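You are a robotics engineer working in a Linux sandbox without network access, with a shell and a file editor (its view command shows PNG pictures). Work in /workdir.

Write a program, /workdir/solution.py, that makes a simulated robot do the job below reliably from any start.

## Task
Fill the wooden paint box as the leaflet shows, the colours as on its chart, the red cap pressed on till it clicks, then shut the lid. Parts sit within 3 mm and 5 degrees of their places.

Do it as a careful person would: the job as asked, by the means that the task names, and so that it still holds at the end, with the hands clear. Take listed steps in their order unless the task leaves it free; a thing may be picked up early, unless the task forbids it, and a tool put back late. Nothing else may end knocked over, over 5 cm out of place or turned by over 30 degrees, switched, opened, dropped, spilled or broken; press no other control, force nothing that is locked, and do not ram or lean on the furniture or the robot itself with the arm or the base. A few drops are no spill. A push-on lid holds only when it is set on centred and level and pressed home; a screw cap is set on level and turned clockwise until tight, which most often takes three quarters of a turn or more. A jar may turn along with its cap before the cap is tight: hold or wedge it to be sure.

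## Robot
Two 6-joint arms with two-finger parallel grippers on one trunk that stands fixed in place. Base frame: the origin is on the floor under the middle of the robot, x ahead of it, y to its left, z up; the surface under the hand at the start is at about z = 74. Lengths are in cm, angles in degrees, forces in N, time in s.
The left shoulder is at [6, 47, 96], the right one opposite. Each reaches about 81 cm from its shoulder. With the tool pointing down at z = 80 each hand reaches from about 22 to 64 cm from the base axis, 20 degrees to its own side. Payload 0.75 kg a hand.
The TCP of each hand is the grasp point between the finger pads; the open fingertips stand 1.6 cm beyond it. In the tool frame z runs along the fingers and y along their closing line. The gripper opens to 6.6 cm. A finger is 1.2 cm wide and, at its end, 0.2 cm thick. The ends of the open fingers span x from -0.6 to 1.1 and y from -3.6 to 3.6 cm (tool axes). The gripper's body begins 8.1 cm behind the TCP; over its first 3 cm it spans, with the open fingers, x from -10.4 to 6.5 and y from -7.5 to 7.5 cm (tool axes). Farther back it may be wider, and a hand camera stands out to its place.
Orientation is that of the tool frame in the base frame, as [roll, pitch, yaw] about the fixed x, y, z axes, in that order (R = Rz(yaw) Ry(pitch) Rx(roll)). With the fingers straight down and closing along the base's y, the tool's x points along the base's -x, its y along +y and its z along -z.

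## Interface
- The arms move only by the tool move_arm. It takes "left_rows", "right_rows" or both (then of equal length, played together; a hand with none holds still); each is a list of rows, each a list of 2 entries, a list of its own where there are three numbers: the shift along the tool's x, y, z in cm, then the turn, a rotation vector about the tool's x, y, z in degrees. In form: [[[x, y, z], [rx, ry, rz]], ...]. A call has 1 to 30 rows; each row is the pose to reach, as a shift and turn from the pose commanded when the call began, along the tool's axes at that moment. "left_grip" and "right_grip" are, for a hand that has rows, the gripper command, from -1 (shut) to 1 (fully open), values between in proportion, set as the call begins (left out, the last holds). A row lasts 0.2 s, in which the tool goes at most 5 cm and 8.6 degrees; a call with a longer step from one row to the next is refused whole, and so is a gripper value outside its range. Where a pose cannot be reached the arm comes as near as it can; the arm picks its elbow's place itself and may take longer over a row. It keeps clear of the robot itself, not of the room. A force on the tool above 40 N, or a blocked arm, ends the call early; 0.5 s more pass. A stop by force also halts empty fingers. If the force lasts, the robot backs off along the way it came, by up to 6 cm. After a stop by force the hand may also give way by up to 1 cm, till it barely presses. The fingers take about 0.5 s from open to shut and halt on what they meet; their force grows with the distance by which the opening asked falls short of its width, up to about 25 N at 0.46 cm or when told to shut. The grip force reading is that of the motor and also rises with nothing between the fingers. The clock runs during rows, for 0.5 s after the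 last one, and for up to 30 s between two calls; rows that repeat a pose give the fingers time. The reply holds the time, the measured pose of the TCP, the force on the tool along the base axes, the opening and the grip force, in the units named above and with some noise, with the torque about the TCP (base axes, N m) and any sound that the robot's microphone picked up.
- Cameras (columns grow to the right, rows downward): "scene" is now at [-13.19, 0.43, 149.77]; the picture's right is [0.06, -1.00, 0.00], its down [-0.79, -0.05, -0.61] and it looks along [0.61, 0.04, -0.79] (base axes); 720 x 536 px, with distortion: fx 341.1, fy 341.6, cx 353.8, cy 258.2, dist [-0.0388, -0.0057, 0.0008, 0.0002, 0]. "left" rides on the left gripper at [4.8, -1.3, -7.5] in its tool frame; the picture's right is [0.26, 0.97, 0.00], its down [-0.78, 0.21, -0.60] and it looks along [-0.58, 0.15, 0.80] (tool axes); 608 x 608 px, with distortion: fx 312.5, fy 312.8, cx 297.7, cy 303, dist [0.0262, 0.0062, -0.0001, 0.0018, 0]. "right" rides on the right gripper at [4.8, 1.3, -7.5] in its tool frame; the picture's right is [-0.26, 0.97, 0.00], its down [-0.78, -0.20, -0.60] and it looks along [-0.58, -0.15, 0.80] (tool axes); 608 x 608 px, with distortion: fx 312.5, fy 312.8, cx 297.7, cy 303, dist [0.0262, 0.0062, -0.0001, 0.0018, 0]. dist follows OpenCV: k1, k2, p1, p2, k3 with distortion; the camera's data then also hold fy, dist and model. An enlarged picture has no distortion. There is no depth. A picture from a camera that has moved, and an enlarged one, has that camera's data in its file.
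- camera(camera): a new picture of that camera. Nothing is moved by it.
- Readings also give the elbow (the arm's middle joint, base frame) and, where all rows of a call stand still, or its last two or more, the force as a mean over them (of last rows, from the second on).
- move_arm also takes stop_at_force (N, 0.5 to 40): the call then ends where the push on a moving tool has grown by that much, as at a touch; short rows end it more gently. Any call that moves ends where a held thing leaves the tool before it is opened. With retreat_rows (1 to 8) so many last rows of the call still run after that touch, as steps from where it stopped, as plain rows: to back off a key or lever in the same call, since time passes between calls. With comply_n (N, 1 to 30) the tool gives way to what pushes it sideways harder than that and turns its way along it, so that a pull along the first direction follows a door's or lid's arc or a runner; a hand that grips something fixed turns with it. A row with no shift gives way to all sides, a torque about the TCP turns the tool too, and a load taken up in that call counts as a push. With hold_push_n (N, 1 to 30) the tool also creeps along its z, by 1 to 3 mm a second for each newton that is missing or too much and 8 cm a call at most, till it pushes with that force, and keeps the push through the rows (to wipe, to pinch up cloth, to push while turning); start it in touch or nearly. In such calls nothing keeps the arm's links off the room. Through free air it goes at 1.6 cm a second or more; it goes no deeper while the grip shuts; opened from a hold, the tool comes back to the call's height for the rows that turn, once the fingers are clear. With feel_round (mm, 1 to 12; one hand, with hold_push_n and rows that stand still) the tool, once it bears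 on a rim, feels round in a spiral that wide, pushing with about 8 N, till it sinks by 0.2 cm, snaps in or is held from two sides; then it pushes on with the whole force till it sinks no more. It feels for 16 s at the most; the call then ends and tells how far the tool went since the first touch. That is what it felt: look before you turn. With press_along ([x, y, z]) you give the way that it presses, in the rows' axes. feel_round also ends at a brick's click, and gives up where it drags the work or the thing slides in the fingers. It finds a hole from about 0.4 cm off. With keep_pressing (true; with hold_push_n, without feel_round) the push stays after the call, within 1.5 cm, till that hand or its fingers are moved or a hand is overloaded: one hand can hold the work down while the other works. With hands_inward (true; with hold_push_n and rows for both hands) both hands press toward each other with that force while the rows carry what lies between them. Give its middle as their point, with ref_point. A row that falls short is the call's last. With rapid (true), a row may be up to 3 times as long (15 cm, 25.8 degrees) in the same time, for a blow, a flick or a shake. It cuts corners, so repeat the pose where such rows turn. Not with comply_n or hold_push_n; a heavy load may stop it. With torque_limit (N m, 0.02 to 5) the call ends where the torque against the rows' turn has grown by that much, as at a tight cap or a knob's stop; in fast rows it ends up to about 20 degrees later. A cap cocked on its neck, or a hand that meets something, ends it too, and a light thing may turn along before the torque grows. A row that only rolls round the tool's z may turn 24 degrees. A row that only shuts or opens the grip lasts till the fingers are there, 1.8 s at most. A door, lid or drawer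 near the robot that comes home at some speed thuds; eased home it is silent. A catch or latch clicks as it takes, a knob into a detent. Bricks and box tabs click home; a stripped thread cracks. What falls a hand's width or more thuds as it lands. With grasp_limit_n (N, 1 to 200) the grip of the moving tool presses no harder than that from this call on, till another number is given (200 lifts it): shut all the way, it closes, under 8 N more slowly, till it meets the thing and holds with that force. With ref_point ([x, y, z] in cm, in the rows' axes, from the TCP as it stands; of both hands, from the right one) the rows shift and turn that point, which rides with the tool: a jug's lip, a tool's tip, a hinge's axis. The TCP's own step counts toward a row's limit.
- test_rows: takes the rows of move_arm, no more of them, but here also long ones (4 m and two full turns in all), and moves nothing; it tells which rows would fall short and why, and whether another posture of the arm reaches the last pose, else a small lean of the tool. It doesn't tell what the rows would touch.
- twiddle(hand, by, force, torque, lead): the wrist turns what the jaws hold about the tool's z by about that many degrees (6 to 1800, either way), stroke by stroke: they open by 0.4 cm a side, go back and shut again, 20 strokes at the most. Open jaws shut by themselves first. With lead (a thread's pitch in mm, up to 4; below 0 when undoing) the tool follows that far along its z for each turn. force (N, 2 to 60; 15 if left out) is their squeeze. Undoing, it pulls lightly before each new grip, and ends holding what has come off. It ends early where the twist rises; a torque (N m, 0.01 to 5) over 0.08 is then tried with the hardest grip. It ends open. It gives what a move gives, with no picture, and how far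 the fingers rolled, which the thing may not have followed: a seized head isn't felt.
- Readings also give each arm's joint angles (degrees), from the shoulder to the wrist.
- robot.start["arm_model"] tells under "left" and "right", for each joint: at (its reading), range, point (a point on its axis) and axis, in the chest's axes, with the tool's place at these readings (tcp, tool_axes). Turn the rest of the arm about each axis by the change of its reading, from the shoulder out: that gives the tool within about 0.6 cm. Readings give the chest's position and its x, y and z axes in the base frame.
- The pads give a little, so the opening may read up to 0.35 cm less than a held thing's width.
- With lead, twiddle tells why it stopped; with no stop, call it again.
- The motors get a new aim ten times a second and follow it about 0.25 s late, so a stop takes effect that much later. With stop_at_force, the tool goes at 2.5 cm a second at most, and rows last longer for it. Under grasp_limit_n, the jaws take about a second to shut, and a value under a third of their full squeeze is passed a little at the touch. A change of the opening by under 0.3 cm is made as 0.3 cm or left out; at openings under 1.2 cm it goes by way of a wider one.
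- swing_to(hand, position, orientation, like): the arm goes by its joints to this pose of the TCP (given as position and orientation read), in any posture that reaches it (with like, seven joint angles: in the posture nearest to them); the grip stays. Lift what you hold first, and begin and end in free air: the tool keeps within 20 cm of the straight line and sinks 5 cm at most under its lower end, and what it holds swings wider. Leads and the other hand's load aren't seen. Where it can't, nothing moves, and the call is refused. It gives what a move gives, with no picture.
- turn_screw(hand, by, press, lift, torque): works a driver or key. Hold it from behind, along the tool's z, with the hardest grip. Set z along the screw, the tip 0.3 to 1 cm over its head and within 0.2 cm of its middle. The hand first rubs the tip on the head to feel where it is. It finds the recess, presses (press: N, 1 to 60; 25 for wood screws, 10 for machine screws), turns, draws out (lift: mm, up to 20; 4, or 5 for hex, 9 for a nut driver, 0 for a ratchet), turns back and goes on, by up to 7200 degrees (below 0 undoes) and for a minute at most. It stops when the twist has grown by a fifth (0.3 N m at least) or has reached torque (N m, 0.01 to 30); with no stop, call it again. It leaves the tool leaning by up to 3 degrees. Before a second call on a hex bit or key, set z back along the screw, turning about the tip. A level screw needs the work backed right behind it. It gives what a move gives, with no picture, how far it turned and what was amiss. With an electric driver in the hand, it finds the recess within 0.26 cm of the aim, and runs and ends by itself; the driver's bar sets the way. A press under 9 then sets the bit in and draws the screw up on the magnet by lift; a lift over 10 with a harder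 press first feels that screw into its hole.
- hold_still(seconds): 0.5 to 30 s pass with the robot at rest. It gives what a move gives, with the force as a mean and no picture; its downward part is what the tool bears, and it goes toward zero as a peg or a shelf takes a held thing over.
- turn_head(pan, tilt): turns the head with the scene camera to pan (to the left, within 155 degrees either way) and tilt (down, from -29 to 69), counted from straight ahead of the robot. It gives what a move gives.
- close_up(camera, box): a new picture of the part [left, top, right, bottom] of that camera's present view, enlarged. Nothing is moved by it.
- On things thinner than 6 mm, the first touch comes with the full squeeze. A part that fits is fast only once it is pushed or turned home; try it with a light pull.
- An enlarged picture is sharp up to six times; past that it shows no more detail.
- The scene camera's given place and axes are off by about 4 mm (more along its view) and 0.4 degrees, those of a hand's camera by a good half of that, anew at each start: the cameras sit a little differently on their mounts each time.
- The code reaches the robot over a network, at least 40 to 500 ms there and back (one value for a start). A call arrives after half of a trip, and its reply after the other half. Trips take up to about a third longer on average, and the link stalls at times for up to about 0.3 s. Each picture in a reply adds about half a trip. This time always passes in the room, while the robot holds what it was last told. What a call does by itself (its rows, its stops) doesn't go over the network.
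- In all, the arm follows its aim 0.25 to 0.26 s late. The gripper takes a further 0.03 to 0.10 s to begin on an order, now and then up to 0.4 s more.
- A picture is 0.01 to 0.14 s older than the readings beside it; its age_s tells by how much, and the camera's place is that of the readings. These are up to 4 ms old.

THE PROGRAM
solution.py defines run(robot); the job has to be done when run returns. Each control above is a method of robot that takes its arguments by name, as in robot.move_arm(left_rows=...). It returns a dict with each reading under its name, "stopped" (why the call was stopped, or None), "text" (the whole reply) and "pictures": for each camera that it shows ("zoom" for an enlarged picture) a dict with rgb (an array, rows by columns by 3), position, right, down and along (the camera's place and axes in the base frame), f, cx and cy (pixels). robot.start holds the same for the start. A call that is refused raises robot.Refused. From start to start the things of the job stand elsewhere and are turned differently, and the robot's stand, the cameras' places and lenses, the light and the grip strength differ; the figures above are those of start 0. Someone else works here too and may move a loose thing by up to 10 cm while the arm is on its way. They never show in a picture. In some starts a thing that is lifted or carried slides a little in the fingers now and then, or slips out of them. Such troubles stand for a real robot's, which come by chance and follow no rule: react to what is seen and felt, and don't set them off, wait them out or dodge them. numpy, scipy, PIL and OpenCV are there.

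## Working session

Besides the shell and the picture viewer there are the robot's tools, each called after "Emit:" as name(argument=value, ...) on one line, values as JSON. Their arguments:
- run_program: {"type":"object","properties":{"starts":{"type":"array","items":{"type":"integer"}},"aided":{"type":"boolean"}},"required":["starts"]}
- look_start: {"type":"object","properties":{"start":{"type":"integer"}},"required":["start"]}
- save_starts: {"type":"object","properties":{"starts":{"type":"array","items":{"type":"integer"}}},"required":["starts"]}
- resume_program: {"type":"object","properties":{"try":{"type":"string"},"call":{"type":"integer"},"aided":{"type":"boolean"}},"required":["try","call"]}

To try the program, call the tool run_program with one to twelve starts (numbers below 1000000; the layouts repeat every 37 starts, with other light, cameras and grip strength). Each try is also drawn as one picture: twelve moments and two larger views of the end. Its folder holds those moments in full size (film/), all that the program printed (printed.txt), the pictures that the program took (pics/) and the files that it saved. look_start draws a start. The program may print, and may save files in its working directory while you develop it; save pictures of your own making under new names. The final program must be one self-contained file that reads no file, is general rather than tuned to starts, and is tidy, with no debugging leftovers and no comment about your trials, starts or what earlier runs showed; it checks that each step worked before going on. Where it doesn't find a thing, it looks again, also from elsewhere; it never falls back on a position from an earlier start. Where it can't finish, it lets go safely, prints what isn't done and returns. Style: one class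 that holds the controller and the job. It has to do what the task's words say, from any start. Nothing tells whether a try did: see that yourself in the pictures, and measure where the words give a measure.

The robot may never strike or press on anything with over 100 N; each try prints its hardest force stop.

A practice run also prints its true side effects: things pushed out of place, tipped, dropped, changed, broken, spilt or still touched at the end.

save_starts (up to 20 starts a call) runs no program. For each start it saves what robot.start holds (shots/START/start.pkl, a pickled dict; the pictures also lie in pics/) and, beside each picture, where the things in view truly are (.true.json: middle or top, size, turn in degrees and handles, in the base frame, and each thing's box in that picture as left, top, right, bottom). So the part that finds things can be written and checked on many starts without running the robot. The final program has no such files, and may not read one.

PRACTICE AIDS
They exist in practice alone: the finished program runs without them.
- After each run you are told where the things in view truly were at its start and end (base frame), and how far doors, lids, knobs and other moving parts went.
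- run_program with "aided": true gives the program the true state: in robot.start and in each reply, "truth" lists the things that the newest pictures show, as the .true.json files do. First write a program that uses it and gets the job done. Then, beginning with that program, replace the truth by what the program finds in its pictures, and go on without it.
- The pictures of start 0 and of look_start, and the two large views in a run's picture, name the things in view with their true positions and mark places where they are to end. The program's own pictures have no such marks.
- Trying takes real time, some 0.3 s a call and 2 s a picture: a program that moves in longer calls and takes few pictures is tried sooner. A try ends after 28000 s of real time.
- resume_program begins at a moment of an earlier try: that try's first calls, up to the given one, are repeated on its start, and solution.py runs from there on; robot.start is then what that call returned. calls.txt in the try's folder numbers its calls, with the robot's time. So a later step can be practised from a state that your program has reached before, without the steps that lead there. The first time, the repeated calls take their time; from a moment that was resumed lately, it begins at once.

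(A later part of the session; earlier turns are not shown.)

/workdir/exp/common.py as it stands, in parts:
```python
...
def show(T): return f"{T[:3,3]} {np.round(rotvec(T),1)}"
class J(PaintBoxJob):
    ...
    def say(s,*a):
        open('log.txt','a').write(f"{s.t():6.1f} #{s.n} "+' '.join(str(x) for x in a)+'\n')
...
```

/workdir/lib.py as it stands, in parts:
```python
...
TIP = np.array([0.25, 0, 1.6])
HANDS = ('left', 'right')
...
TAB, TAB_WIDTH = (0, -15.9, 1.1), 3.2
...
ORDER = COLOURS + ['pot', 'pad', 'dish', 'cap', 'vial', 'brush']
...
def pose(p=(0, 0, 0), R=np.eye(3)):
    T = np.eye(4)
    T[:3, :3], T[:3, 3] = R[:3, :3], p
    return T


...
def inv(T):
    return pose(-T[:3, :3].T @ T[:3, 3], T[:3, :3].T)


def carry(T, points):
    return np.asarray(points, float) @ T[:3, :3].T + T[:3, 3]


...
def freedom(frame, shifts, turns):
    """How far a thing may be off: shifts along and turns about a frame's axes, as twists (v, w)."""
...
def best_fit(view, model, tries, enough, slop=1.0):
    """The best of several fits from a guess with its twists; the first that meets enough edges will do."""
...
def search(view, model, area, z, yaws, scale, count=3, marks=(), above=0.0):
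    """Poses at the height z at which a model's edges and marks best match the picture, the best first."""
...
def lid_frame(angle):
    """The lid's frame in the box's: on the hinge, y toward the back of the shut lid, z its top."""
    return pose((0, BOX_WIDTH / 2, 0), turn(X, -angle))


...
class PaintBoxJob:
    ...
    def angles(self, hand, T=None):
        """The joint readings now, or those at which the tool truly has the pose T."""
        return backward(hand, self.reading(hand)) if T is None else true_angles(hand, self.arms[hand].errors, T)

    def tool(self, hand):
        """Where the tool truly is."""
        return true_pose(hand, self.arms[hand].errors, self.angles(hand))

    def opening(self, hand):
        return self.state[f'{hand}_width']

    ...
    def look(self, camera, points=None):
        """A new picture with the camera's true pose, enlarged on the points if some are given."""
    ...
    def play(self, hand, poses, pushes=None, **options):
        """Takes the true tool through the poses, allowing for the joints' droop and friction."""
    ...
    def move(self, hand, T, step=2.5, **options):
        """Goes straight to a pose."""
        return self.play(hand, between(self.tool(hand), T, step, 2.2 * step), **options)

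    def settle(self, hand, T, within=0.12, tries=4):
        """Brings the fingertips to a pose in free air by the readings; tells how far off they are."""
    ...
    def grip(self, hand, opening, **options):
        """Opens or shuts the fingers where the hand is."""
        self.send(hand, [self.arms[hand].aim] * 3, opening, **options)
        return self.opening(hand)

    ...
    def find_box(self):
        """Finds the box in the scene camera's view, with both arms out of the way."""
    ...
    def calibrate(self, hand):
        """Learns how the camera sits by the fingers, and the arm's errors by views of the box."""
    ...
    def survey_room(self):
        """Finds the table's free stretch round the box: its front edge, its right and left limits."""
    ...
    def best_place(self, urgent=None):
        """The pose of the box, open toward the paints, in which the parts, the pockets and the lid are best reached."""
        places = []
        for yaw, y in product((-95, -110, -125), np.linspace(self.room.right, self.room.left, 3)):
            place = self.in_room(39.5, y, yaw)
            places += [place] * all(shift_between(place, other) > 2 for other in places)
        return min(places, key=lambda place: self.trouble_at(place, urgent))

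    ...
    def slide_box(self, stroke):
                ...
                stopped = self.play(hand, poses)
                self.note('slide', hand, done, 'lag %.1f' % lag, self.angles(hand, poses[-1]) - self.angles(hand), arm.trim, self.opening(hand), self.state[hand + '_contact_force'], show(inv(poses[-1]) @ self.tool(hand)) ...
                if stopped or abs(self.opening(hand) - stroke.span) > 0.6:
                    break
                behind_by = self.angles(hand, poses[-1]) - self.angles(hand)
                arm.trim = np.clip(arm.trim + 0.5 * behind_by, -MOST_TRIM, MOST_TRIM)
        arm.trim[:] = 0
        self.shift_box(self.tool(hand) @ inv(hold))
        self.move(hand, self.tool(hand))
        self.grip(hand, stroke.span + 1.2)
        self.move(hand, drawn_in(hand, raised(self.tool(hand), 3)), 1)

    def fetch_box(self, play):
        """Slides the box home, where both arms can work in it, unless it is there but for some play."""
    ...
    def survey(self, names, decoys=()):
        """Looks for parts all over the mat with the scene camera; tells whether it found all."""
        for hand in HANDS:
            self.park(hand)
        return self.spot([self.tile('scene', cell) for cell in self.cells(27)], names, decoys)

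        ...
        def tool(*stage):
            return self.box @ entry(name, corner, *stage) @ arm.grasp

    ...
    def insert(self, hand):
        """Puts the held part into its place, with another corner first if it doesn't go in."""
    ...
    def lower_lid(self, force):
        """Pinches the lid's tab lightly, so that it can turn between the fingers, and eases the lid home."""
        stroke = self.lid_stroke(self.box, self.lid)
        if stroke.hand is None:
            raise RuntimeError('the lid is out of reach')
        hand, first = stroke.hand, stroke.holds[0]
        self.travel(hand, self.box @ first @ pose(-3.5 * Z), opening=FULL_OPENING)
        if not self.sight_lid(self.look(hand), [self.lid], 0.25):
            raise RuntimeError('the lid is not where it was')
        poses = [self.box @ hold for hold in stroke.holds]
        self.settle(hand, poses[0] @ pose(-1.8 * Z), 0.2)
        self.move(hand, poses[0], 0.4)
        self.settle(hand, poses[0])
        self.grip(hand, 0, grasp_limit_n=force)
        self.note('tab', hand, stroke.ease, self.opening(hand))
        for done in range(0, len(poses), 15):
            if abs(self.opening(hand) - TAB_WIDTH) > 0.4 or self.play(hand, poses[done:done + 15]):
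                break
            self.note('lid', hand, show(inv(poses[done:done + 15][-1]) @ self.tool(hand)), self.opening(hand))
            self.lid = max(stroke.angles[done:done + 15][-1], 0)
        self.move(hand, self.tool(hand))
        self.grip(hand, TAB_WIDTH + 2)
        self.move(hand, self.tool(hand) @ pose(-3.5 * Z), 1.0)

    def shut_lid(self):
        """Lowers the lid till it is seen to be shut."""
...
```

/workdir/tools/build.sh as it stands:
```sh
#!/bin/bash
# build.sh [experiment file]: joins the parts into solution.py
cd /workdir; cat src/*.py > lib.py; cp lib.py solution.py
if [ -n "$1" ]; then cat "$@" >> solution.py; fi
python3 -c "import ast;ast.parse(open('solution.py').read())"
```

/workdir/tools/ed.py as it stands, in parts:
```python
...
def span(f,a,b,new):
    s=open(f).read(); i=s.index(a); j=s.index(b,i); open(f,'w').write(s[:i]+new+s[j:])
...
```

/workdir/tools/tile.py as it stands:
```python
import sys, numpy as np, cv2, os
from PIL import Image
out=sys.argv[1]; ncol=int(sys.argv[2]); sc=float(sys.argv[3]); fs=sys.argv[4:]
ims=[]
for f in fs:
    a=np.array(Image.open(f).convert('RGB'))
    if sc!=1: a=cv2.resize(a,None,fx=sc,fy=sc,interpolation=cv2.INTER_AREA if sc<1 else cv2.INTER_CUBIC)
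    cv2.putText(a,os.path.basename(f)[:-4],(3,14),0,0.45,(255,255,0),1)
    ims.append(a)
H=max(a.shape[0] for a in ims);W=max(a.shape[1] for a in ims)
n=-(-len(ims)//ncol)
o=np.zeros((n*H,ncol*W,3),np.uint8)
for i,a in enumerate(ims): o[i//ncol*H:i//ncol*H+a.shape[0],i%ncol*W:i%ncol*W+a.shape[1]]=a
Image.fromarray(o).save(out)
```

View /workdir/view/a.png

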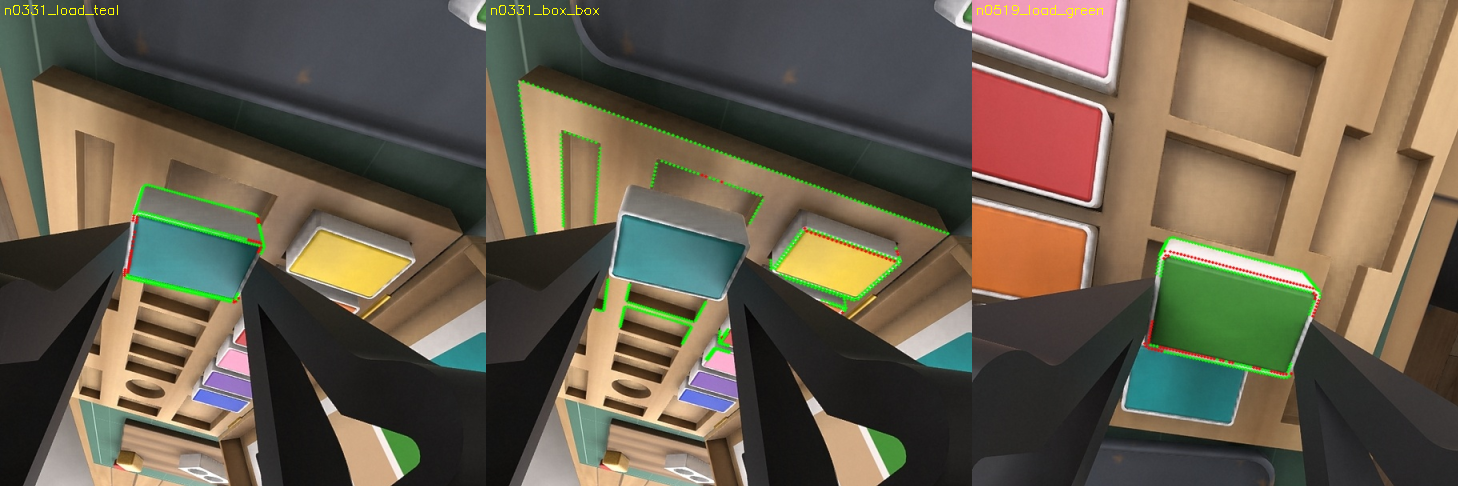

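```bash
cd /workdir; cat > tools/zs.py <<'E'
import re,sys,glob,numpy as np
for d in sorted(sum([glob.glob(f'runs/{p}_start*') for p in sys.argv[1:]],[])):
    try: L=open(d+'/log.txt').read().split('\n')
    except: continue
    hand=None; out={'left':[], 'right':[]}; fails={'left':[], 'right':[]}
    overs=0
    for l in L:
        w=l.split()
        if len(w)<5: continue
        if w[2]=='PLAN': hand=w[4]
        if w[2]=='over': overs+=1
        if w[2] in('seat','sunk'):
            c=np.array(re.search(r'corner \[([^\]]*)\]',l).group(1).split(),float)
            if w[2]=='seat' and w[3] not in('cap','vial','brush','pad'): out[hand].append(c[2]+0.8)
            if w[2]=='sunk' and c[2]>-0.55 and w[3]!='cap': fails[hand].append(f'{w[3][:3]}{c[2]:.2f}'+('R' if np.abs(c[:2]).max()>0.45 else ''))
    print(d[5:],'tries',overs)
    for h in out:
        if out[h]: print('   ',h[0],'%.2f±%.2f'%(np.mean(out[h]),np.std(out[h])),np.round(out[h],2).tolist(),' '.join(fails[h]))
E
python3 tools/zs.py 030 031 032 033 034
```

```text
030_start108 tries 27
    l 0.24±0.55 [0.05, 0.12, 0.03, 0.22, 0.01, -0.02, 0.04, 0.04, 0.02, 1.87] pur-0.40 pur-0.37 pur-0.49 pur-0.45 pur-0.18R blu-0.27 blu-0.27 blu-0.36 blu-0.31 blu-0.47 blu-0.28 bla-0.28R bla0.70R bla0.71R
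    r 0.04±0.02 [0.08, 0.04, 0.04, 0.01] 
030_start110 tries 26
    l -0.01±0.07 [0.07, -0.03, 0.04, 0.0, 0.05, 0.08, -0.11, -0.04, -0.14] ora-0.48 ora-0.49 ora-0.46 ora-0.49 red-0.42 red-0.40 red-0.34 red-0.31 pin-0.24 pin-0.16 pin-0.28 pin-0.33 pin-0.26 pin-0.20 pin-0.14R pin-0.12 pin-0.07R pin-0.43 pin-0.28 bla-0.42
    r 0.08±0.05 [0.14, 0.08, 0.01] 
030_start114 tries 20
    l -0.05±0.03 [0.0, -0.04, -0.07, 0.01, -0.07, -0.06, -0.04, -0.08, -0.03, -0.06, -0.01, -0.11] pin-0.49 bei-0.37 bei-0.39 bei-0.36 bei-0.39
    r 0.06±0.10 [0.16, -0.04] 
030_start120 tries 17
    l -0.04±0.05 [-0.01, 0.08, -0.02, -0.01, -0.12, -0.06, -0.01, -0.05, -0.13, -0.02, -0.05] red-0.43 gre-0.47
    r 0.10±0.04 [0.14, 0.06] 
033_start144 tries 18
    l -0.05±0.05 [-0.02, -0.04, -0.02, -0.01, 0.03, -0.1, -0.11, 0.0, -0.1, -0.06, -0.14] 
    r 0.05±0.03 [0.07, 0.07, 0.01] 
033_start145 tries 23
    l 0.00±0.05 [0.08, -0.05, -0.05, 0.05, -0.02] tea-0.33 tea-0.36 tea-0.20R tea-0.54 gre-0.36 gre-0.31 gre-0.45 gre-0.39 gre-0.43 bei-0.45 bro-0.44
    r -0.03±0.03 [-0.05, -0.02, -0.05, -0.05, -0.05, 0.01, 0.0, 0.02, -0.04] bla-0.23 bla-0.27R
033_start147 tries 19
    l -0.05±0.04 [-0.01, -0.03, -0.11] 
    r 0.05±0.05 [0.0, 0.02, 0.04, 0.06, 0.06, 0.04, 0.04, 0.03, 0.01, 0.2, 0.05] bla-0.36 bla-0.33 bla-0.45
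033_start157 tries 19
    l 0.01±0.05 [0.09, 0.01, -0.06, -0.03, 0.03] bei-0.31 bei-0.31 bei-0.40
    r -0.00±0.04 [-0.02, -0.03, -0.03, -0.05, 0.03, 0.01, 0.02, 0.08, -0.05] 
034_start153 tries 20
    l -0.03±0.08 [-0.03, -0.01, -0.12, 0.01, 0.01, -0.04, -0.11, 0.19, -0.09, 0.01, -0.11] 
    r 0.07±0.03 [0.08, 0.03, 0.11] via-0.51 via-0.51 via-0.54 via-0.53
034_start161 tries 22
    l -0.05±0.08 [0.01, -0.1, -0.17, -0.02, 0.0, -0.14, 0.06, -0.01, 0.0, -0.18] gre-0.36 gre-0.34 gre-0.21R gre-0.52 gre-0.43 bla-0.54 bla-0.44
    r 0.06±0.06 [0.04, -0.02, 0.13, 0.09] 
034_start168 tries 27
    l -0.04±0.04 [0.02, -0.08, -0.12, -0.06, -0.05, -0.06, -0.09, -0.03, -0.03, 0.03, 0.01, -0.03] pur-0.53 pur-0.51 blu-0.54 tea-0.21R tea-0.34 tea-0.34R gre-0.31 gre-0.24R gre-0.24 gre-0.21R bei-0.44 bei-0.45
    r 0.20±0.05 [0.25, 0.15] pot-0.47 pot-0.49 pot-0.47 pot-0.46 pot-0.52 pot-0.53
034_start172 tries 18
    l -0.08±0.04 [0.0, -0.09, -0.12, -0.07, -0.06, -0.04, -0.11, -0.06, -0.14, -0.11, -0.05] 
    r 0.04±0.05 [0.05, 0.09, -0.02] dis-0.33
034_start173 tries 31
    l -0.06±0.05 [-0.06, 0.02, -0.16, 0.0, -0.11, -0.1, -0.03, -0.12, -0.03, -0.04] tea-0.31R tea-0.29R tea-0.34 tea-0.37R tea-0.33R tea-0.45 tea-0.43 tea-0.39 tea-0.44 tea-0.32R tea-0.23R tea-0.39 tea-0.34R gre-0.41 gre-0.44 gre-0.39 gre-0.34 bla-0.51
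    r 0.02±0.02 [0.02, -0.01, 0.02, 0.04] via-0.54 via-0.52
034_start181 tries 19
    l -0.03±0.04 [0.04, 0.03, -0.03, -0.02, -0.01, -0.07, -0.07, -0.07, -0.05, -0.06] 
    r -0.01±0.06 [-0.05, 0.0, 0.08, -0.09] pot-0.23 pot-0.46
```

```bash
cd /workdir; cp -r src /tmp/src_bak_034; cat tools/ed.py; cat src/20_fit.py | sed -n 95,215p; cat exp/e19.py exp/e21.py 2>/dev/null; ls exp
```

```text
def sub(f,a,b):
    s=open(f).read(); assert s.count(a)==1,(f,a,s.count(a)); open(f,'w').write(s.replace(a,b))
def span(f,a,b,new):
    s=open(f).read(); i=s.index(a); j=s.index(b,i); open(f,'w').write(s[:i]+new+s[j:])
J='src/60_job.py'; P='src/40_parts.py'; M='src/30_models.py'; F='src/20_fit.py'; G='src/10_geom.py'; H='src/00_head.py'
    """Contrast across each model edge, and how many pixels each twist moves that edge."""
    C = inv(view.pose) @ T
    points = carry(C, edges[:, :3])
    uv = project(view, points)

    def image_way(ways):
        return (project(view, points + 0.01 * ways @ C[:3, :3].T) - uv) / 0.01

    along = unit(image_way(edges[:, 3:6]))
    across = along[:, ::-1] * [1, -1]
    lighter = np.sign((image_way(edges[:, 6:9]) * across).sum(1))
    gain = np.column_stack([(image_way(t[:3] + np.cross(t[3:], edges[:, :3])) * across).sum(1)
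                            for t in twists])
    offsets = np.arange(-reach - 1, reach + 2) * stride
    spots = uv[:, None] + offsets[:, None] * across[:, None]
    image = cv2.GaussianBlur(view.image, (0, 0), 0.7 * stride)
    strip = sum(sample(image, spots + k * stride * along[:, None]) for k in (-2, -1, 0, 1, 2)) / 5
    slope = (strip[:, 2:] - strip[:, :-2]) / (strip[:, 1:-1].mean(2, keepdims=True) / 2 + 60)
    signed = slope.mean(2) * lighter[:, None]
    contrast = np.where(lighter[:, None] == 0, norm(slope) / np.sqrt(3), np.maximum(signed, -0.25 * signed))
    valid = showing(view, spots[:, 1:-1])
    return contrast * valid, gain, valid[:, reach] & (points[:, 2] > 0.5)


def fit(view, guess, model, twists, slop=1.0):
    """Pose at which a model's edges lie on the picture's edges.

    model(eye) gives the edges that show from that place in its frame; twists, in that frame too,
    tell how far off the guess may be. The result tells the share of the edges that were met
    within slop pixels.
    """
    rng = np.random.default_rng(0)
    state = np.zeros(len(twists))
    result = Record(pose=guess, met=0.0, count=0)

    def scan(reach, stride):
        T = guess @ twisted(state @ twists)
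        edges = model(carry(inv(T), view.pose[:3, 3]))
        if len(edges) < 8:
            return None
        contrast, gain, shown = edge_scan(view, T, edges, twists, reach, stride)
        return (contrast[shown], gain[shown], edges[shown]) if shown.sum() >= 8 else None

    first = scan(2, 1)
    if first is None:
        return result
    span = np.percentile(norm(first[1]), 80)
    scale = 1.0
    while span * scale > 1.2:
        stride = max(1.0, span * scale / 10)
        found = scan(32, stride)
        if found is None:
            return result
        contrast, gain, _ = found
        keep = rng.permutation(len(gain))[:350]
        contrast, gain = contrast[keep], gain[keep] / stride
        score = (contrast / (contrast + 0.06)).astype(np.float32)
        rows = np.arange(len(gain))
        mean, root = np.zeros(len(state)), scale * np.eye(len(state))
        for blur in (2.5, 2.0, 1.5, 1.2, 1.0, 1.0):
            soft = cv2.GaussianBlur(score, (0, 0), blur, sigmaY=0.01)
            soft = np.pad(soft - soft.mean(1, keepdims=True), ((0, 0), (1, 1)))
            tries = mean + rng.standard_normal((1500, len(state))) @ root.T
            total = soft[rows, np.clip(np.rint(tries @ gain.T).astype(int) + 33, 0, 66)].sum(1)
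            best = tries[np.argsort(0.4 * ((tries + state) ** 2).sum(1) - total)[:40]]
            mean = best[:12].mean(0)
            root = np.linalg.cholesky(1.3 * np.cov(best.T).reshape(len(state), -1) + 1e-5 * np.eye(len(state)))
        state = state + mean
        scale *= 0.3
    for reach, limit in ((6, 4.0), (4, 2.5), (3, 1.6), (3, 1.3)):
        found = scan(reach, 1)
        if found is None:
            return result
        contrast, gain, edges = found
        rows, steps = np.arange(len(gain)), np.arange(1 - reach, reach)
        middle = contrast[:, 1:-1]
        peaks = middle * ((middle >= contrast[:, :-2]) & (middle > contrast[:, 2:]) & (contrast[:, :-2] > 0))
        k = (np.sqrt(peaks) * np.exp(-0.5 * (steps / limit) ** 2)).argmax(1)
        before, peak, after = contrast[rows, k], contrast[rows, k + 1], contrast[rows, k + 2]
        miss = steps[k] + np.clip(0.5 * (before - after) / np.minimum(before - 2 * peak + after, -1e-6), -1, 1)
        trust = np.clip((peaks[rows, k] - 0.015) / 0.06, 0, 1)
        change = np.zeros(len(state))
        for _ in range(5):
            rest = miss - gain @ change
            w = trust / (1 + (2.5 * rest / limit) ** 2) ** 2
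            normal = gain.T @ (gain * w[:, None]) + np.eye(len(state))
            change = np.linalg.solve(normal, gain.T @ (w * miss) - state)
        state = state + change
    met = (trust > 0.15) & (np.abs(rest) < slop)
    return Record(pose=guess @ twisted(state @ twists), met=met.mean(), count=int(met.sum()), edges=edges, hit=met)


def best_fit(view, model, tries, enough, slop=1.0):
    """The best of several fits from a guess with its twists; the first that meets enough edges will do."""
    best = None
    for guess, twists in tries:
        found = fit(view, guess, model, twists, slop)
        best = found if best is None or found.met > best.met + 0.03 else best
        if best.met > enough:
            break
    return best


def plan_view(view, area, z, scale):
    """A picture redrawn from above on a level plane: its points, its colours and what shows."""
    xs, ys = np.arange(area[0], area[1], 1 / scale), np.arange(area[2], area[3], 1 / scale)
    points = np.stack(np.broadcast_arrays(xs[:, None], ys, float(z)), -1)
    uv = pixels(view, points)
    density = view.focal[0] / norm(points.mean((0, 1)) - view.pose[:3, 3]) / scale
    return points, sample(cv2.GaussianBlur(view.image, (0, 0), 0.3 + 0.35 * density), uv), showing(view, uv)


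def edge_maps(image, shown):
    """For 16 directions, how well each spot fits an edge that is lighter that way, then any edge."""
    level = np.log(image + 30)
    dx, dy = (cv2.Sobel(level, cv2.CV_32F, i, 1 - i).transpose(2, 0, 1).copy() / 4 for i in (0, 1))
    slopes = [dx * float(np.cos(a)) + dy * float(np.sin(a)) for a in np.arange(8) * np.pi / 8]
    sizes = [np.sqrt((slope * slope).sum(0)) for slope in slopes]
    signed, plain = [], []
    for k in range(16):
        across, along = sizes[k % 8], sizes[(k + 4) % 8]
def run(robot):
    j=J(robot); j.prepare(); j.note('done','ready')
    for name in ['pot','pad','grey','brush']:
        T=j.poses.pop(name); x,y=T[:2,3]
        ok=j.scout(name,(x-5,x+7,y-7,y+5),[])
        j.say('SCOUT',name,ok,show(inv(T)@j.poses[name]) if ok else '')
        j.poses.setdefault(name,T)
    for name in ['yellow','teal','brown','black','pot','pad','dish','cap','vial','brush']:
        try: j.put_in(name)
        except RuntimeError as e: j.say('FAIL',e); j.free_hands()
        j.note('done',name)
    j.clicked=False; j.press_cap()
    for name in ['brown','pad','cap','vial','brush']:
        if name in j.placed:
            j.placed.remove(name); j.poses[name]=j.box@seat_of(name); j.say('INSPECT',name,j.seated(name)); j.placed.append(name); del j.poses[name]
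arm.py
base.py
blob.py
cal.pkl
common.py
e10.py
e11.py
e12.py
e13.py
e14.py
e15.py
e16.py
e17.py
e18.py
e19.py
e2.py
e20.py
e3.py
e4.py
e5.py
e6.py
e7.py
e8.py
e9.py
full.py
```

```bash
cd /workdir; python3 - <<'E'
import sys; sys.path.insert(0,'tools')
from ed import *
span(J,'        poses = [self.box @ hold for hold in stroke.holds]\n','        self.move(hand, self.tool(hand))\n        self.grip(hand, TAB_WIDTH + 2)','''        self.settle(hand, self.box @ first @ pose(-1.8 * Z), 0.2)
        self.move(hand, self.box @ first, 0.4)
        self.settle(hand, self.box @ first)
        self.grip(hand, 0, grasp_limit_n=force)
        self.note('tab', hand, stroke.ease, self.opening(hand))
        self.note('pinch', hand, self.lid)
        for done in range(1, len(stroke.holds), 10):
            poses = [self.box @ hold for hold in stroke.holds[done:done + 10]]
            if abs(self.opening(hand) - TAB_WIDTH) > 0.4 or self.play(hand, poses):
                break
            self.note('lid', hand, show(inv(poses[-1]) @ self.tool(hand)), self.opening(hand))
            self.lid = max(stroke.angles[done:done + 10][-1], 0)
            self.note('pinch', hand, self.lid)
''')
E
cat > exp/e22.py <<'E'
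class K(J):
    def note(s,kind,name,*a):
        if kind!='pinch': return J.note(s,kind,name,*a)
        hand=name; view=s.look(hand); g=s.box@lid_frame(a[0])
        tries=[(g,np.vstack([freedom(inv(lid_frame(a[0])),0.25,(0,0,1)),freedom(np.eye(4),0,(2,0,0))]))]
        f=best_fit(view,lid_edges,tries,0.85)
        s.say('PINCH',round(a[0]),'tab in tool',carry(inv(view.tool)@f.pose,TAB)-TIP,'planned',carry(inv(view.tool)@g,TAB)-TIP,'tip in lid',carry(inv(f.pose)@view.tool,TIP)-TAB,'met %.2f n %d'%(f.met,f.count))
        J.note(s,'box','pinch',view,f,g)
def run(robot):
    j=K(robot); j.find_box(); j.survey_room()
    for hand in HANDS: j.calibrate(hand)
    j.survey(ORDER); j.home=j.best_place(); j.fetch_box(1.5); j.find_box(); j.shut_lid()
E
tools/build.sh exp/common.py exp/e22.py
```

```text
(no output)
```

Emit:
run_program(starts=[153,161,145])

```text
start 153: the program ran to its end; ended at 252 s after 136 calls; force stops 0; side effects: none; picture: runs/035_start153/film.png
truly, at the start (base frame, cm): wooden paint box middle [53.2, -5.0, 74.8], turned 17.0 degrees; yellow paint pan middle [45.0, 20.1, 75.2], turned -89.0 degrees; orange paint pan middle [60.0, 39.2, 74.8], turned 178.0 degrees; red paint pan middle [58.8, 20.7, 75.2], turned -85.0 degrees; pink paint pan middle [37.2, 39.2, 74.8], turned -18.0 degrees; purple paint pan middle [68.2, 39.6, 74.8], turned -156.0 degrees; blue paint pan middle [65.2, 32.6, 75.2], turned -84.0 degrees; teal paint pan middle [51.7, 26.2, 75.2], turned -85.0 degrees; green paint pan middle [51.9, 20.4, 75.2], turned -87.0 degrees; beige paint pan middle [65.7, 21.0, 75.2], turned -83.0 degrees; brown paint pan middle [51.4, 32.0, 75.2], turned -87.0 degrees; grey paint pan middle [58.6, 26.5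, 75.2], turned -81.0 degrees; black paint pan middle [57.5, 31.5, 75.2], turned 34.0 degrees; mixing dish middle [50.0, -25.0, 75.6], turned -90.0 degrees; lifting pad middle [38.3, -35.1, 75.7], turned 22.0 degrees; water pot middle [55.4, -32.6, 75.8], turned 0.0 degrees
truly, at the end (base frame, cm): wooden paint box middle [44.0, -0.9, 74.8], turned -96.0 degrees; yellow paint pan middle [45.0, 20.1, 75.2], turned -89.0 degrees; orange paint pan middle [60.0, 39.2, 74.8], turned 178.0 degrees; red paint pan middle [58.8, 20.7, 75.2], turned -85.0 degrees; pink paint pan middle [37.2, 39.2, 74.8], turned -18.0 degrees; purple paint pan middle [68.2, 39.6, 74.8], turned -156.0 degrees; blue paint pan middle [65.2, 32.6, 75.2], turned -84.0 degrees; teal paint pan middle [51.7, 26.2, 75.2], turned -85.0 degrees; green paint pan middle [51.9, 20.4, 75.2], turned -87.0 degrees; beige paint pan middle [65.7, 21.0, 75.2], turned -83.0 degrees; brown paint pan middle [51.4, 32.0, 75.2], turned -87.0 degrees; grey paint pan middle [58.6, 26.5, 75.2], turned -81.0 degrees; black paint pan middle [57.5, 31.5, 75.2], turned 34.0 degrees; mixing dish middle [50.0, -25.0, 75.6], turned -90.0 degrees; lifting pad middle [38.3, -35.1, 75.7], turned 22.0 degrees; water pot middle [55.4, -32.6, 75.8], turned 0.0 degrees

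start 161: the program ran to its end; ended at 249 s after 124 calls; force stops 0; side effects: none; picture: runs/035_start161/film.png
truly, at the start (base frame, cm): wooden paint box middle [57.2, -4.8, 74.8], turned -88.0 degrees; yellow paint pan middle [41.8, 15.4, 75.2], turned -91.0 degrees; orange paint pan middle [67.7, 34.2, 74.8], turned 135.0 degrees; red paint pan middle [55.6, 15.4, 75.2], turned -87.0 degrees; pink paint pan middle [41.8, 22.9, 75.2], turned 124.0 degrees; purple paint pan middle [55.5, 27.0, 75.2], turned -95.0 degrees; blue paint pan middle [62.4, 27.1, 75.2], turned -86.0 degrees; teal paint pan middle [49.6, 20.4, 75.2], turned 160.0 degrees; green paint pan middle [48.7, 15.4, 75.2], turned -89.0 degrees; beige paint pan middle [62.5, 15.5, 75.2], turned -85.0 degrees; brown paint pan middle [42.7, 28.4, 75.2], turned 8.0 degrees; grey paint pan middle [48.1, 26.9, 75.2], turned -150.0 degrees; black paint pan middle [47.9, 34.4, 74.8], turned 162.0 degrees; mixing dish middle [56.0, -40.5, 75.6], turned -92.0 degrees; lifting pad middle [38.7, -41.2, 75.7], turned 76.0 degrees; water pot middle [43.9, -33.9, 75.8], turned -104.0 degrees
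truly, at the end (base frame, cm): wooden paint box middle [43.6, -2.9, 74.8], turned -95.0 degrees; yellow paint pan middle [41.8, 15.4, 75.2], turned -91.0 degrees; orange paint pan middle [67.7, 34.2, 74.8], turned 135.0 degrees; red paint pan middle [55.6, 15.4, 75.2], turned -87.0 degrees; pink paint pan middle [41.8, 22.9, 75.2], turned 124.0 degrees; purple paint pan middle [55.5, 27.0, 75.2], turned -95.0 degrees; blue paint pan middle [62.4, 27.1, 75.2], turned -86.0 degrees; teal paint pan middle [49.6, 20.4, 75.2], turned 160.0 degrees; green paint pan middle [48.7, 15.4, 75.2], turned -89.0 degrees; beige paint pan middle [62.5, 15.5, 75.2], turned -85.0 degrees; brown paint pan middle [42.7, 28.4, 75.2], turned 8.0 degrees; grey paint pan middle [48.1, 26.9, 75.2], turned -150.0 degrees; black paint pan middle [47.9, 34.4, 74.8], turned 162.0 degrees; mixing dish middle [56.0, -40.5, 75.6], turned -92.0 degrees; lifting pad middle [38.7, -41.2, 75.7], turned 76.0 degrees; water pot middle [43.9, -33.9, 75.8], turned -104.0 degrees

start 145: the program ran to its end; ended at 255 s after 121 calls; force stops 0; side effects: none; picture: runs/035_start145/film.png
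truly, at the start (base frame, cm): wooden paint box middle [37.9, -10.7, 74.8], turned -91.0 degrees; yellow paint pan middle [29.0, 10.0, 75.2], turned -95.0 degrees; orange paint pan middle [42.0, 29.4, 74.8], turned -35.0 degrees; red paint pan middle [42.8, 9.2, 75.2], turned -91.0 degrees; pink paint pan middle [29.3, 15.8, 75.2], turned -96.0 degrees; purple paint pan middle [43.4, 20.8, 75.2], turned -98.0 degrees; blue paint pan middle [50.3, 20.4, 75.2], turned -89.0 degrees; teal paint pan middle [38.2, 15.0, 75.2], turned -145.0 degrees; green paint pan middle [35.9, 9.6, 75.2], turned -93.0 degrees; beige paint pan middle [49.7, 8.9, 75.2], turned -89.0 degrees; brown paint pan middle [34.9, 21.8, 75.2], turned 175.0 degrees; grey paint pan middle [49.3, 29.1, 74.8], turned -79.0 degrees; black paint pan middle [28.7, 23.1, 75.2], turned -162.0 degrees; mixing dish middle [45.9, -50.7, 75.3], turned -173.0 degrees; lifting pad middle [43.9, -44.7, 75.7], turned 130.0 degrees; water pot middle [28.1, -50.1, 75.5], turned 78.0 degrees
truly, at the end (base frame, cm): wooden paint box middle [39.8, -9.2, 74.8], turned -94.0 degrees; yellow paint pan middle [29.0, 10.0, 75.2], turned -95.0 degrees; orange paint pan middle [42.0, 29.4, 74.8], turned -35.0 degrees; red paint pan middle [42.8, 9.2, 75.2], turned -91.0 degrees; pink paint pan middle [29.3, 15.8, 75.2], turned -96.0 degrees; purple paint pan middle [43.4, 20.8, 75.2], turned -98.0 degrees; blue paint pan middle [50.3, 20.4, 75.2], turned -89.0 degrees; teal paint pan middle [38.2, 15.0, 75.2], turned -145.0 degrees; green paint pan middle [35.9, 9.6, 75.2], turned -93.0 degrees; beige paint pan middle [49.7, 8.9, 75.2], turned -89.0 degrees; brown paint pan middle [34.9, 21.8, 75.2], turned 175.0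 degrees; grey paint pan middle [49.3, 29.1, 74.8], turned -79.0 degrees; black paint pan middle [28.7, 23.1, 75.2], turned -162.0 degrees; mixing dish middle [45.9, -50.7, 75.3], turned -173.0 degrees; lifting pad middle [43.9, -44.7, 75.7], turned 130.0 degrees; water pot middle [28.1, -50.1, 75.5], turned 78.0 degrees
```

```bash
cd /workdir; for s in 153 161 145; do echo "=== $s"; grep -E "PINCH| (tab|lid) |STOP|SOUND" runs/035_start$s/log.txt | cut -c1-190; done; python3 tools/tile.py view/a.png 5 0.5 $(ls runs/035_start153/n*_box_pinch.jpg | head -10)
```

```text
=== 153
 193.9 #95 box lid [-0.16  0.07 -0.22] [-0.8  1.   0.4] met 0.65 n 151  tilt 113
 203.4 #102 tab right 9.803473937985046 3.17
 206.0 #104 PINCH 113 tab in tool [ 0.29 -0.15 -0.49] planned [ 0.25  0.03 -0.2 ] tip in lid [-0.15 -0.26  0.5 ] met 0.62 n 116
 208.9 #105 lid right [-0.26 -0.14  0.21] [ 0.3 -0.   0.4] 3.17
 210.0 #107 PINCH 92 tab in tool [ 0.02 -0.   -0.14] planned [ 0.27  0.14 -0.73] tip in lid [-0.    0.05  0.13] met 0.88 n 250
 213.0 #108 lid right [-0.22 -0.24  0.15] [ 0.6 -0.   0.4] 3.19
 214.1 #110 PINCH 72 tab in tool [ 0.48  0.19 -0.93] planned [ 0.23  0.24 -0.64] tip in lid [0.21 0.56 0.87] met 0.76 n 205
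 217.1 #111 lid right [-0.36 -0.31  0.18] [0.4 0.  0.6] 3.19
 218.2 #113 PINCH 52 tab in tool [ 0.03  0.44 -0.11] planned [ 0.38  0.32 -0.71] tip in lid [0.44 0.11 0.04] met 0.71 n 328
 221.2 #114 lid right [-0.26 -0.3   0.1 ] [ 0.5 -0.   0.3] 3.19
 222.4 #116 PINCH 32 tab in tool [-0.37  0.39  0.28] planned [ 0.3   0.32 -0.65] tip in lid [ 0.38 -0.41 -0.23] met 0.78 n 174
 225.3 #117 lid right [-0.16 -0.1  -0.12] [ 0.3 -0.1  0. ] 3.17
 226.4 #119 PINCH 12 tab in tool [-0.01  0.69 -0.71] planned [ 0.18  0.14 -0.47] tip in lid [ 0.69  0.47 -0.54] met 0.84 n 209
 229.4 #120 lid right [-0.26 -0.07 -0.25] [ 0.3 -0.4  0.1] 3.19
 230.5 #122 PINCH 6 tab in tool [ 0.04  0.4  -0.73] planned [ 0.26  0.13 -0.36] tip in lid [ 0.4   0.45 -0.57] met 0.77 n 197
 233.5 #123 lid right [-0.17 -0.08 -0.19] [ 0.3 -0.5  0.1] 3.19
 234.7 #125 PINCH 2 tab in tool [ 0.09  0.4  -0.75] planned [ 0.19  0.11 -0.42] tip in lid [ 0.4   0.45 -0.61] met 0.81 n 207
 237.2 #126 lid right [-0.21 -0.09 -0.23] [ 0.2 -0.1  0.1] 3.19
 238.4 #128 PINCH 0 tab in tool [ 0.23  0.37 -0.9 ] planned [ 0.09  0.08 -0.56] tip in lid [ 0.37  0.59 -0.71] met 0.74 n 183
 247.7 #136 box lid [ 0.13  0.56 -0.64] [-0.4  0.  -0.2] met 0.79 n 568  
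 247.7 #136 lid angle 0.3948418108237377 [44.17 -0.6  75.08] [ -0.   -0.  -95.9]
=== 161
 188.0 #83 box lid [ 0.11 -0.12  0.05] [-1.7 -0.1 -0. ] met 0.96 n 321  tilt 114
 198.4 #90 tab right 13.215193651608544 3.18
 201.1 #92 PINCH 114 tab in tool [ 0.   -0.06 -0.27] planned [ 0.06  0.02 -0.15] tip in lid [-0.06  0.08  0.25] met 0.65 n 118
 204.4 #93 lid right [-0.    0.01  0.01] [-0.3  0.1 -0.2] 3.18
 205.6 #95 PINCH 92 tab in tool [ 0.69 -0.08 -1.47] planned [-0.04 -0.03 -0.53] tip in lid [-0.1   0.64  1.49] met 0.66 n 159
 208.7 #96 lid right [-0.06  0.02  0.15] [-0.1 -0.  -0.4] 3.21
 209.8 #98 PINCH 72 tab in tool [ 0.42  0.06 -0.94] planned [-0.02 -0.04 -0.65] tip in lid [0.05 0.71 0.75] met 0.83 n 261
 212.9 #99 lid right [0.04 0.04 0.15] [-0.3  0.1 -0.3] 3.18
 214.1 #101 PINCH 52 tab in tool [ 0.15  0.14 -0.29] planned [-0.07 -0.04 -0.71] tip in lid [0.14 0.29 0.15] met 0.82 n 351
 217.2 #102 lid right [-0.19 -0.03 -0.09] [-0.4 -0.1  0.2] 3.18
 218.4 #104 PINCH 32 tab in tool [-0.08 -0.    0.42] planned [ 0.12  0.01 -0.48] tip in lid [ 0.   -0.41  0.1 ] met 0.97 n 178
 221.4 #105 lid right [ 0.07 -0.01 -0.16] [-0.1 -0.  -0. ] 3.18
 222.6 #107 PINCH 12 tab in tool [-0.23 -0.05  0.97] planned [-0.13  0.02 -0.43] tip in lid [-0.05 -0.81  0.58] met 0.74 n 231
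 225.7 #108 lid right [-0.05  0.07 -0.3 ] [-0.3 -0.  -0. ] 3.18
 226.9 #110 PINCH 6 tab in tool [ 0.19 -0.13 -0.22] planned [ 0.04 -0.07 -0.31] tip in lid [-0.14  0.28 -0.07] met 0.76 n 209
 230.0 #111 lid right [-0.03  0.1  -0.26] [-0.3 -0.2 -0. ] 3.18
 231.2 #113 PINCH 2 tab in tool [ 0.28 -0.15 -0.49] planned [ 0.03 -0.12 -0.35] tip in lid [-0.15  0.5  -0.26] met 0.82 n 220
 233.9 #114 lid right [-0.19  0.1  -0.47] [-0.3 -0.1  0. ] 3.18
 235.0 #116 PINCH 0 tab in tool [ 0.38 -0.15 -0.65] planned [ 0.06 -0.13 -0.27] tip in lid [-0.16  0.65 -0.36] met 0.74 n 195
 244.5 #124 box lid [-0.14 -0.24  0.06] [-0.4  0.  -0.1] met 0.78 n 551  
 244.5 #124 lid angle 0.3591978150653182 [42.64 -3.72 75.85] [  0.    0.  -94.6]
=== 145
 196.2 #81 box lid [-0.06  0.08  0.27] [ 0.6 -0.1 -0. ] met 0.78 n 320  tilt 111
 209.5 #91 tab right 13.448054673111201 3.17
 212.2 #93 PINCH 111 tab in tool [ 0.68 -0.04 -1.27] planned [ 0.26 -0.01 -0.66] tip in lid [-0.05  0.72  1.25] met 0.86 n 210
 215.3 #94 lid right [-0.14  0.01 -0.  ] [-0.4 -0.1 -0.2] 3.17
 216.5 #96 PINCH 92 tab in tool [ 0.59  0.06 -0.9 ] planned [ 0.17  0.01 -0.54] tip in lid [0.05 0.67 0.85] met 0.91 n 317
 219.6 #97 lid right [0.02 0.   0.01] [-0.2  0.2 -0.3] 3.2
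 220.8 #99 PINCH 72 tab in tool [ 0.49 -0.01 -0.46] planned [-0.06 -0.02 -0.54] tip in lid [-0.02  0.45  0.5 ] met 0.90 n 421
 223.9 #100 lid right [-0.17  0.   -0.18] [-0.   0.2  0.1] 3.2
 225.1 #102 PINCH 52 tab in tool [0.08 0.02 0.79] planned [ 0.07  0.   -0.38] tip in lid [ 0.02 -0.73  0.29] met 0.83 n 445
 228.2 #103 lid right [ 0.33 -0.01 -0.13] [ 0.   0.4 -0. ] 3.2
 229.4 #105 PINCH 32 tab in tool [0.05 0.18 1.11] planned [-0.37  0.03 -0.42] tip in lid [ 0.18 -0.85  0.72] met 0.83 n 241
 232.5 #106 lid right [ 0.31 -0.01 -0.1 ] [-0.2  0.5 -0.1] 3.17
 233.7 #108 PINCH 12 tab in tool [ 0.48  0.2  -0.15] planned [-0.31  0.02 -0.46] tip in lid [0.2  0.47 0.16] met 0.79 n 217
 236.8 #109 lid right [ 0.18 -0.02 -0.16] [-0.3  0.8  0. ] 3.17
 238.0 #111 PINCH 6 tab in tool [ 0.46 -0.11 -0.13] planned [-0.23  0.03 -0.4 ] tip in lid [-0.11  0.46  0.13] met 0.71 n 196
 240.4 #112 STOP move_arm stopped in row 4 (right hand): the held thing left the tool; the commanded pose is now the measured one
 240.4 #112 SOUND heard: thud
 250.2 #121 box lid [ 0.06 -0.13  0.09] [-0.4  0.  -0.1] met 0.83 n 592  
 250.2 #121 lid angle 0.40541787030506543 [39.43 -9.38 75.62] [ -0.   -0.  -94.1]
```

View /workdir/view/a.png

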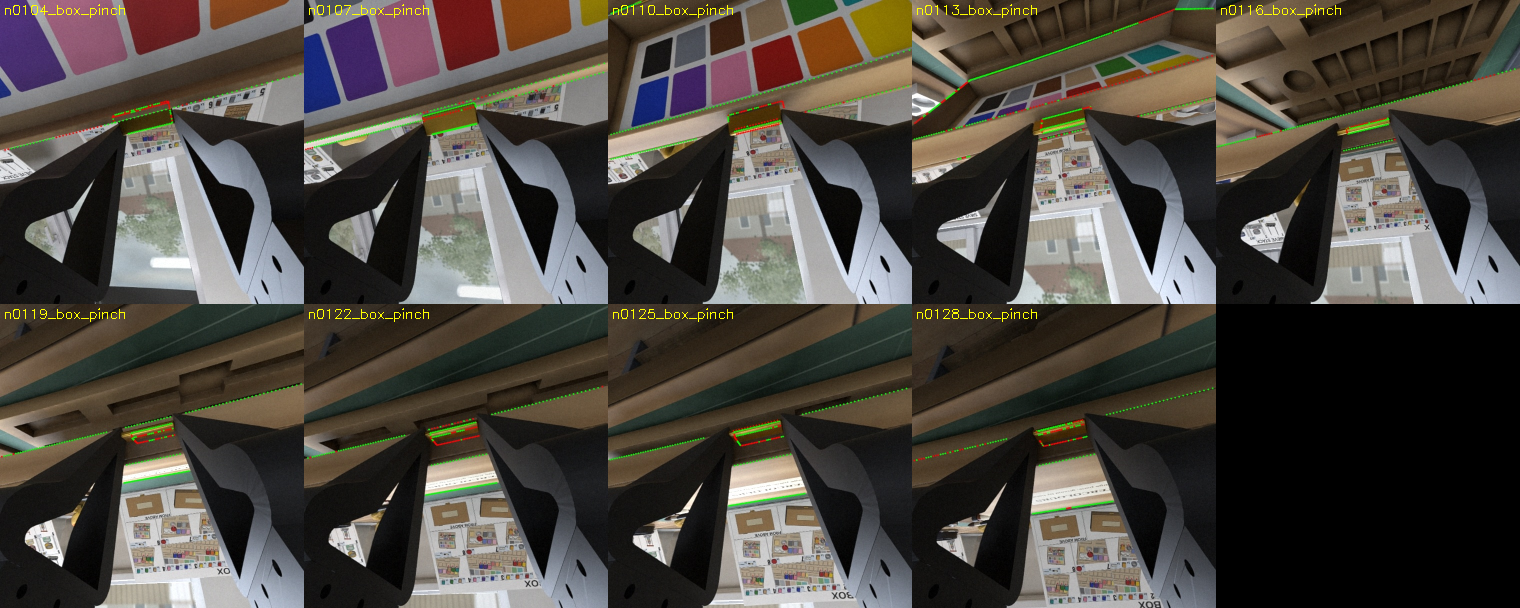

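```bash
cd /workdir; ls runs/035_start145/pics | tail -22 | tr '\n' ' '; python3 - <<'E'
import cv2,glob,numpy as np
rows=[]
for s in (145,153):
    fs=sorted(glob.glob(f'runs/035_start{s}/pics/*_right.png'))[-9:]
    if s==145: fs=fs[1:]
    ims=[cv2.resize(cv2.imread(f)[150:340,190:420],None,fx=1.65,fy=1.65,interpolation=cv2.INTER_CUBIC) for f in fs[:8]]
    ims=[(255*(i/255)**0.6).astype(np.uint8) for i in ims]
    rows+= [np.hstack(ims[:4]),np.hstack(ims[4:])]
cv2.imwrite('view/a.png',np.vstack(rows))
E
```

```text
115_right.json 115_right.png 118_right.json 118_right.png 122_right.json 122_right.png 125_right.json 125_right.png 128_right.json 128_right.png 132_right.json 132_right.png 135_right.json 135_right.png 143_zoom.json 143_zoom.png 144_zoom.json 144_zoom.png 145_zoom.json 145_zoom.png 146_zoom.json 146_zoom.png 
```

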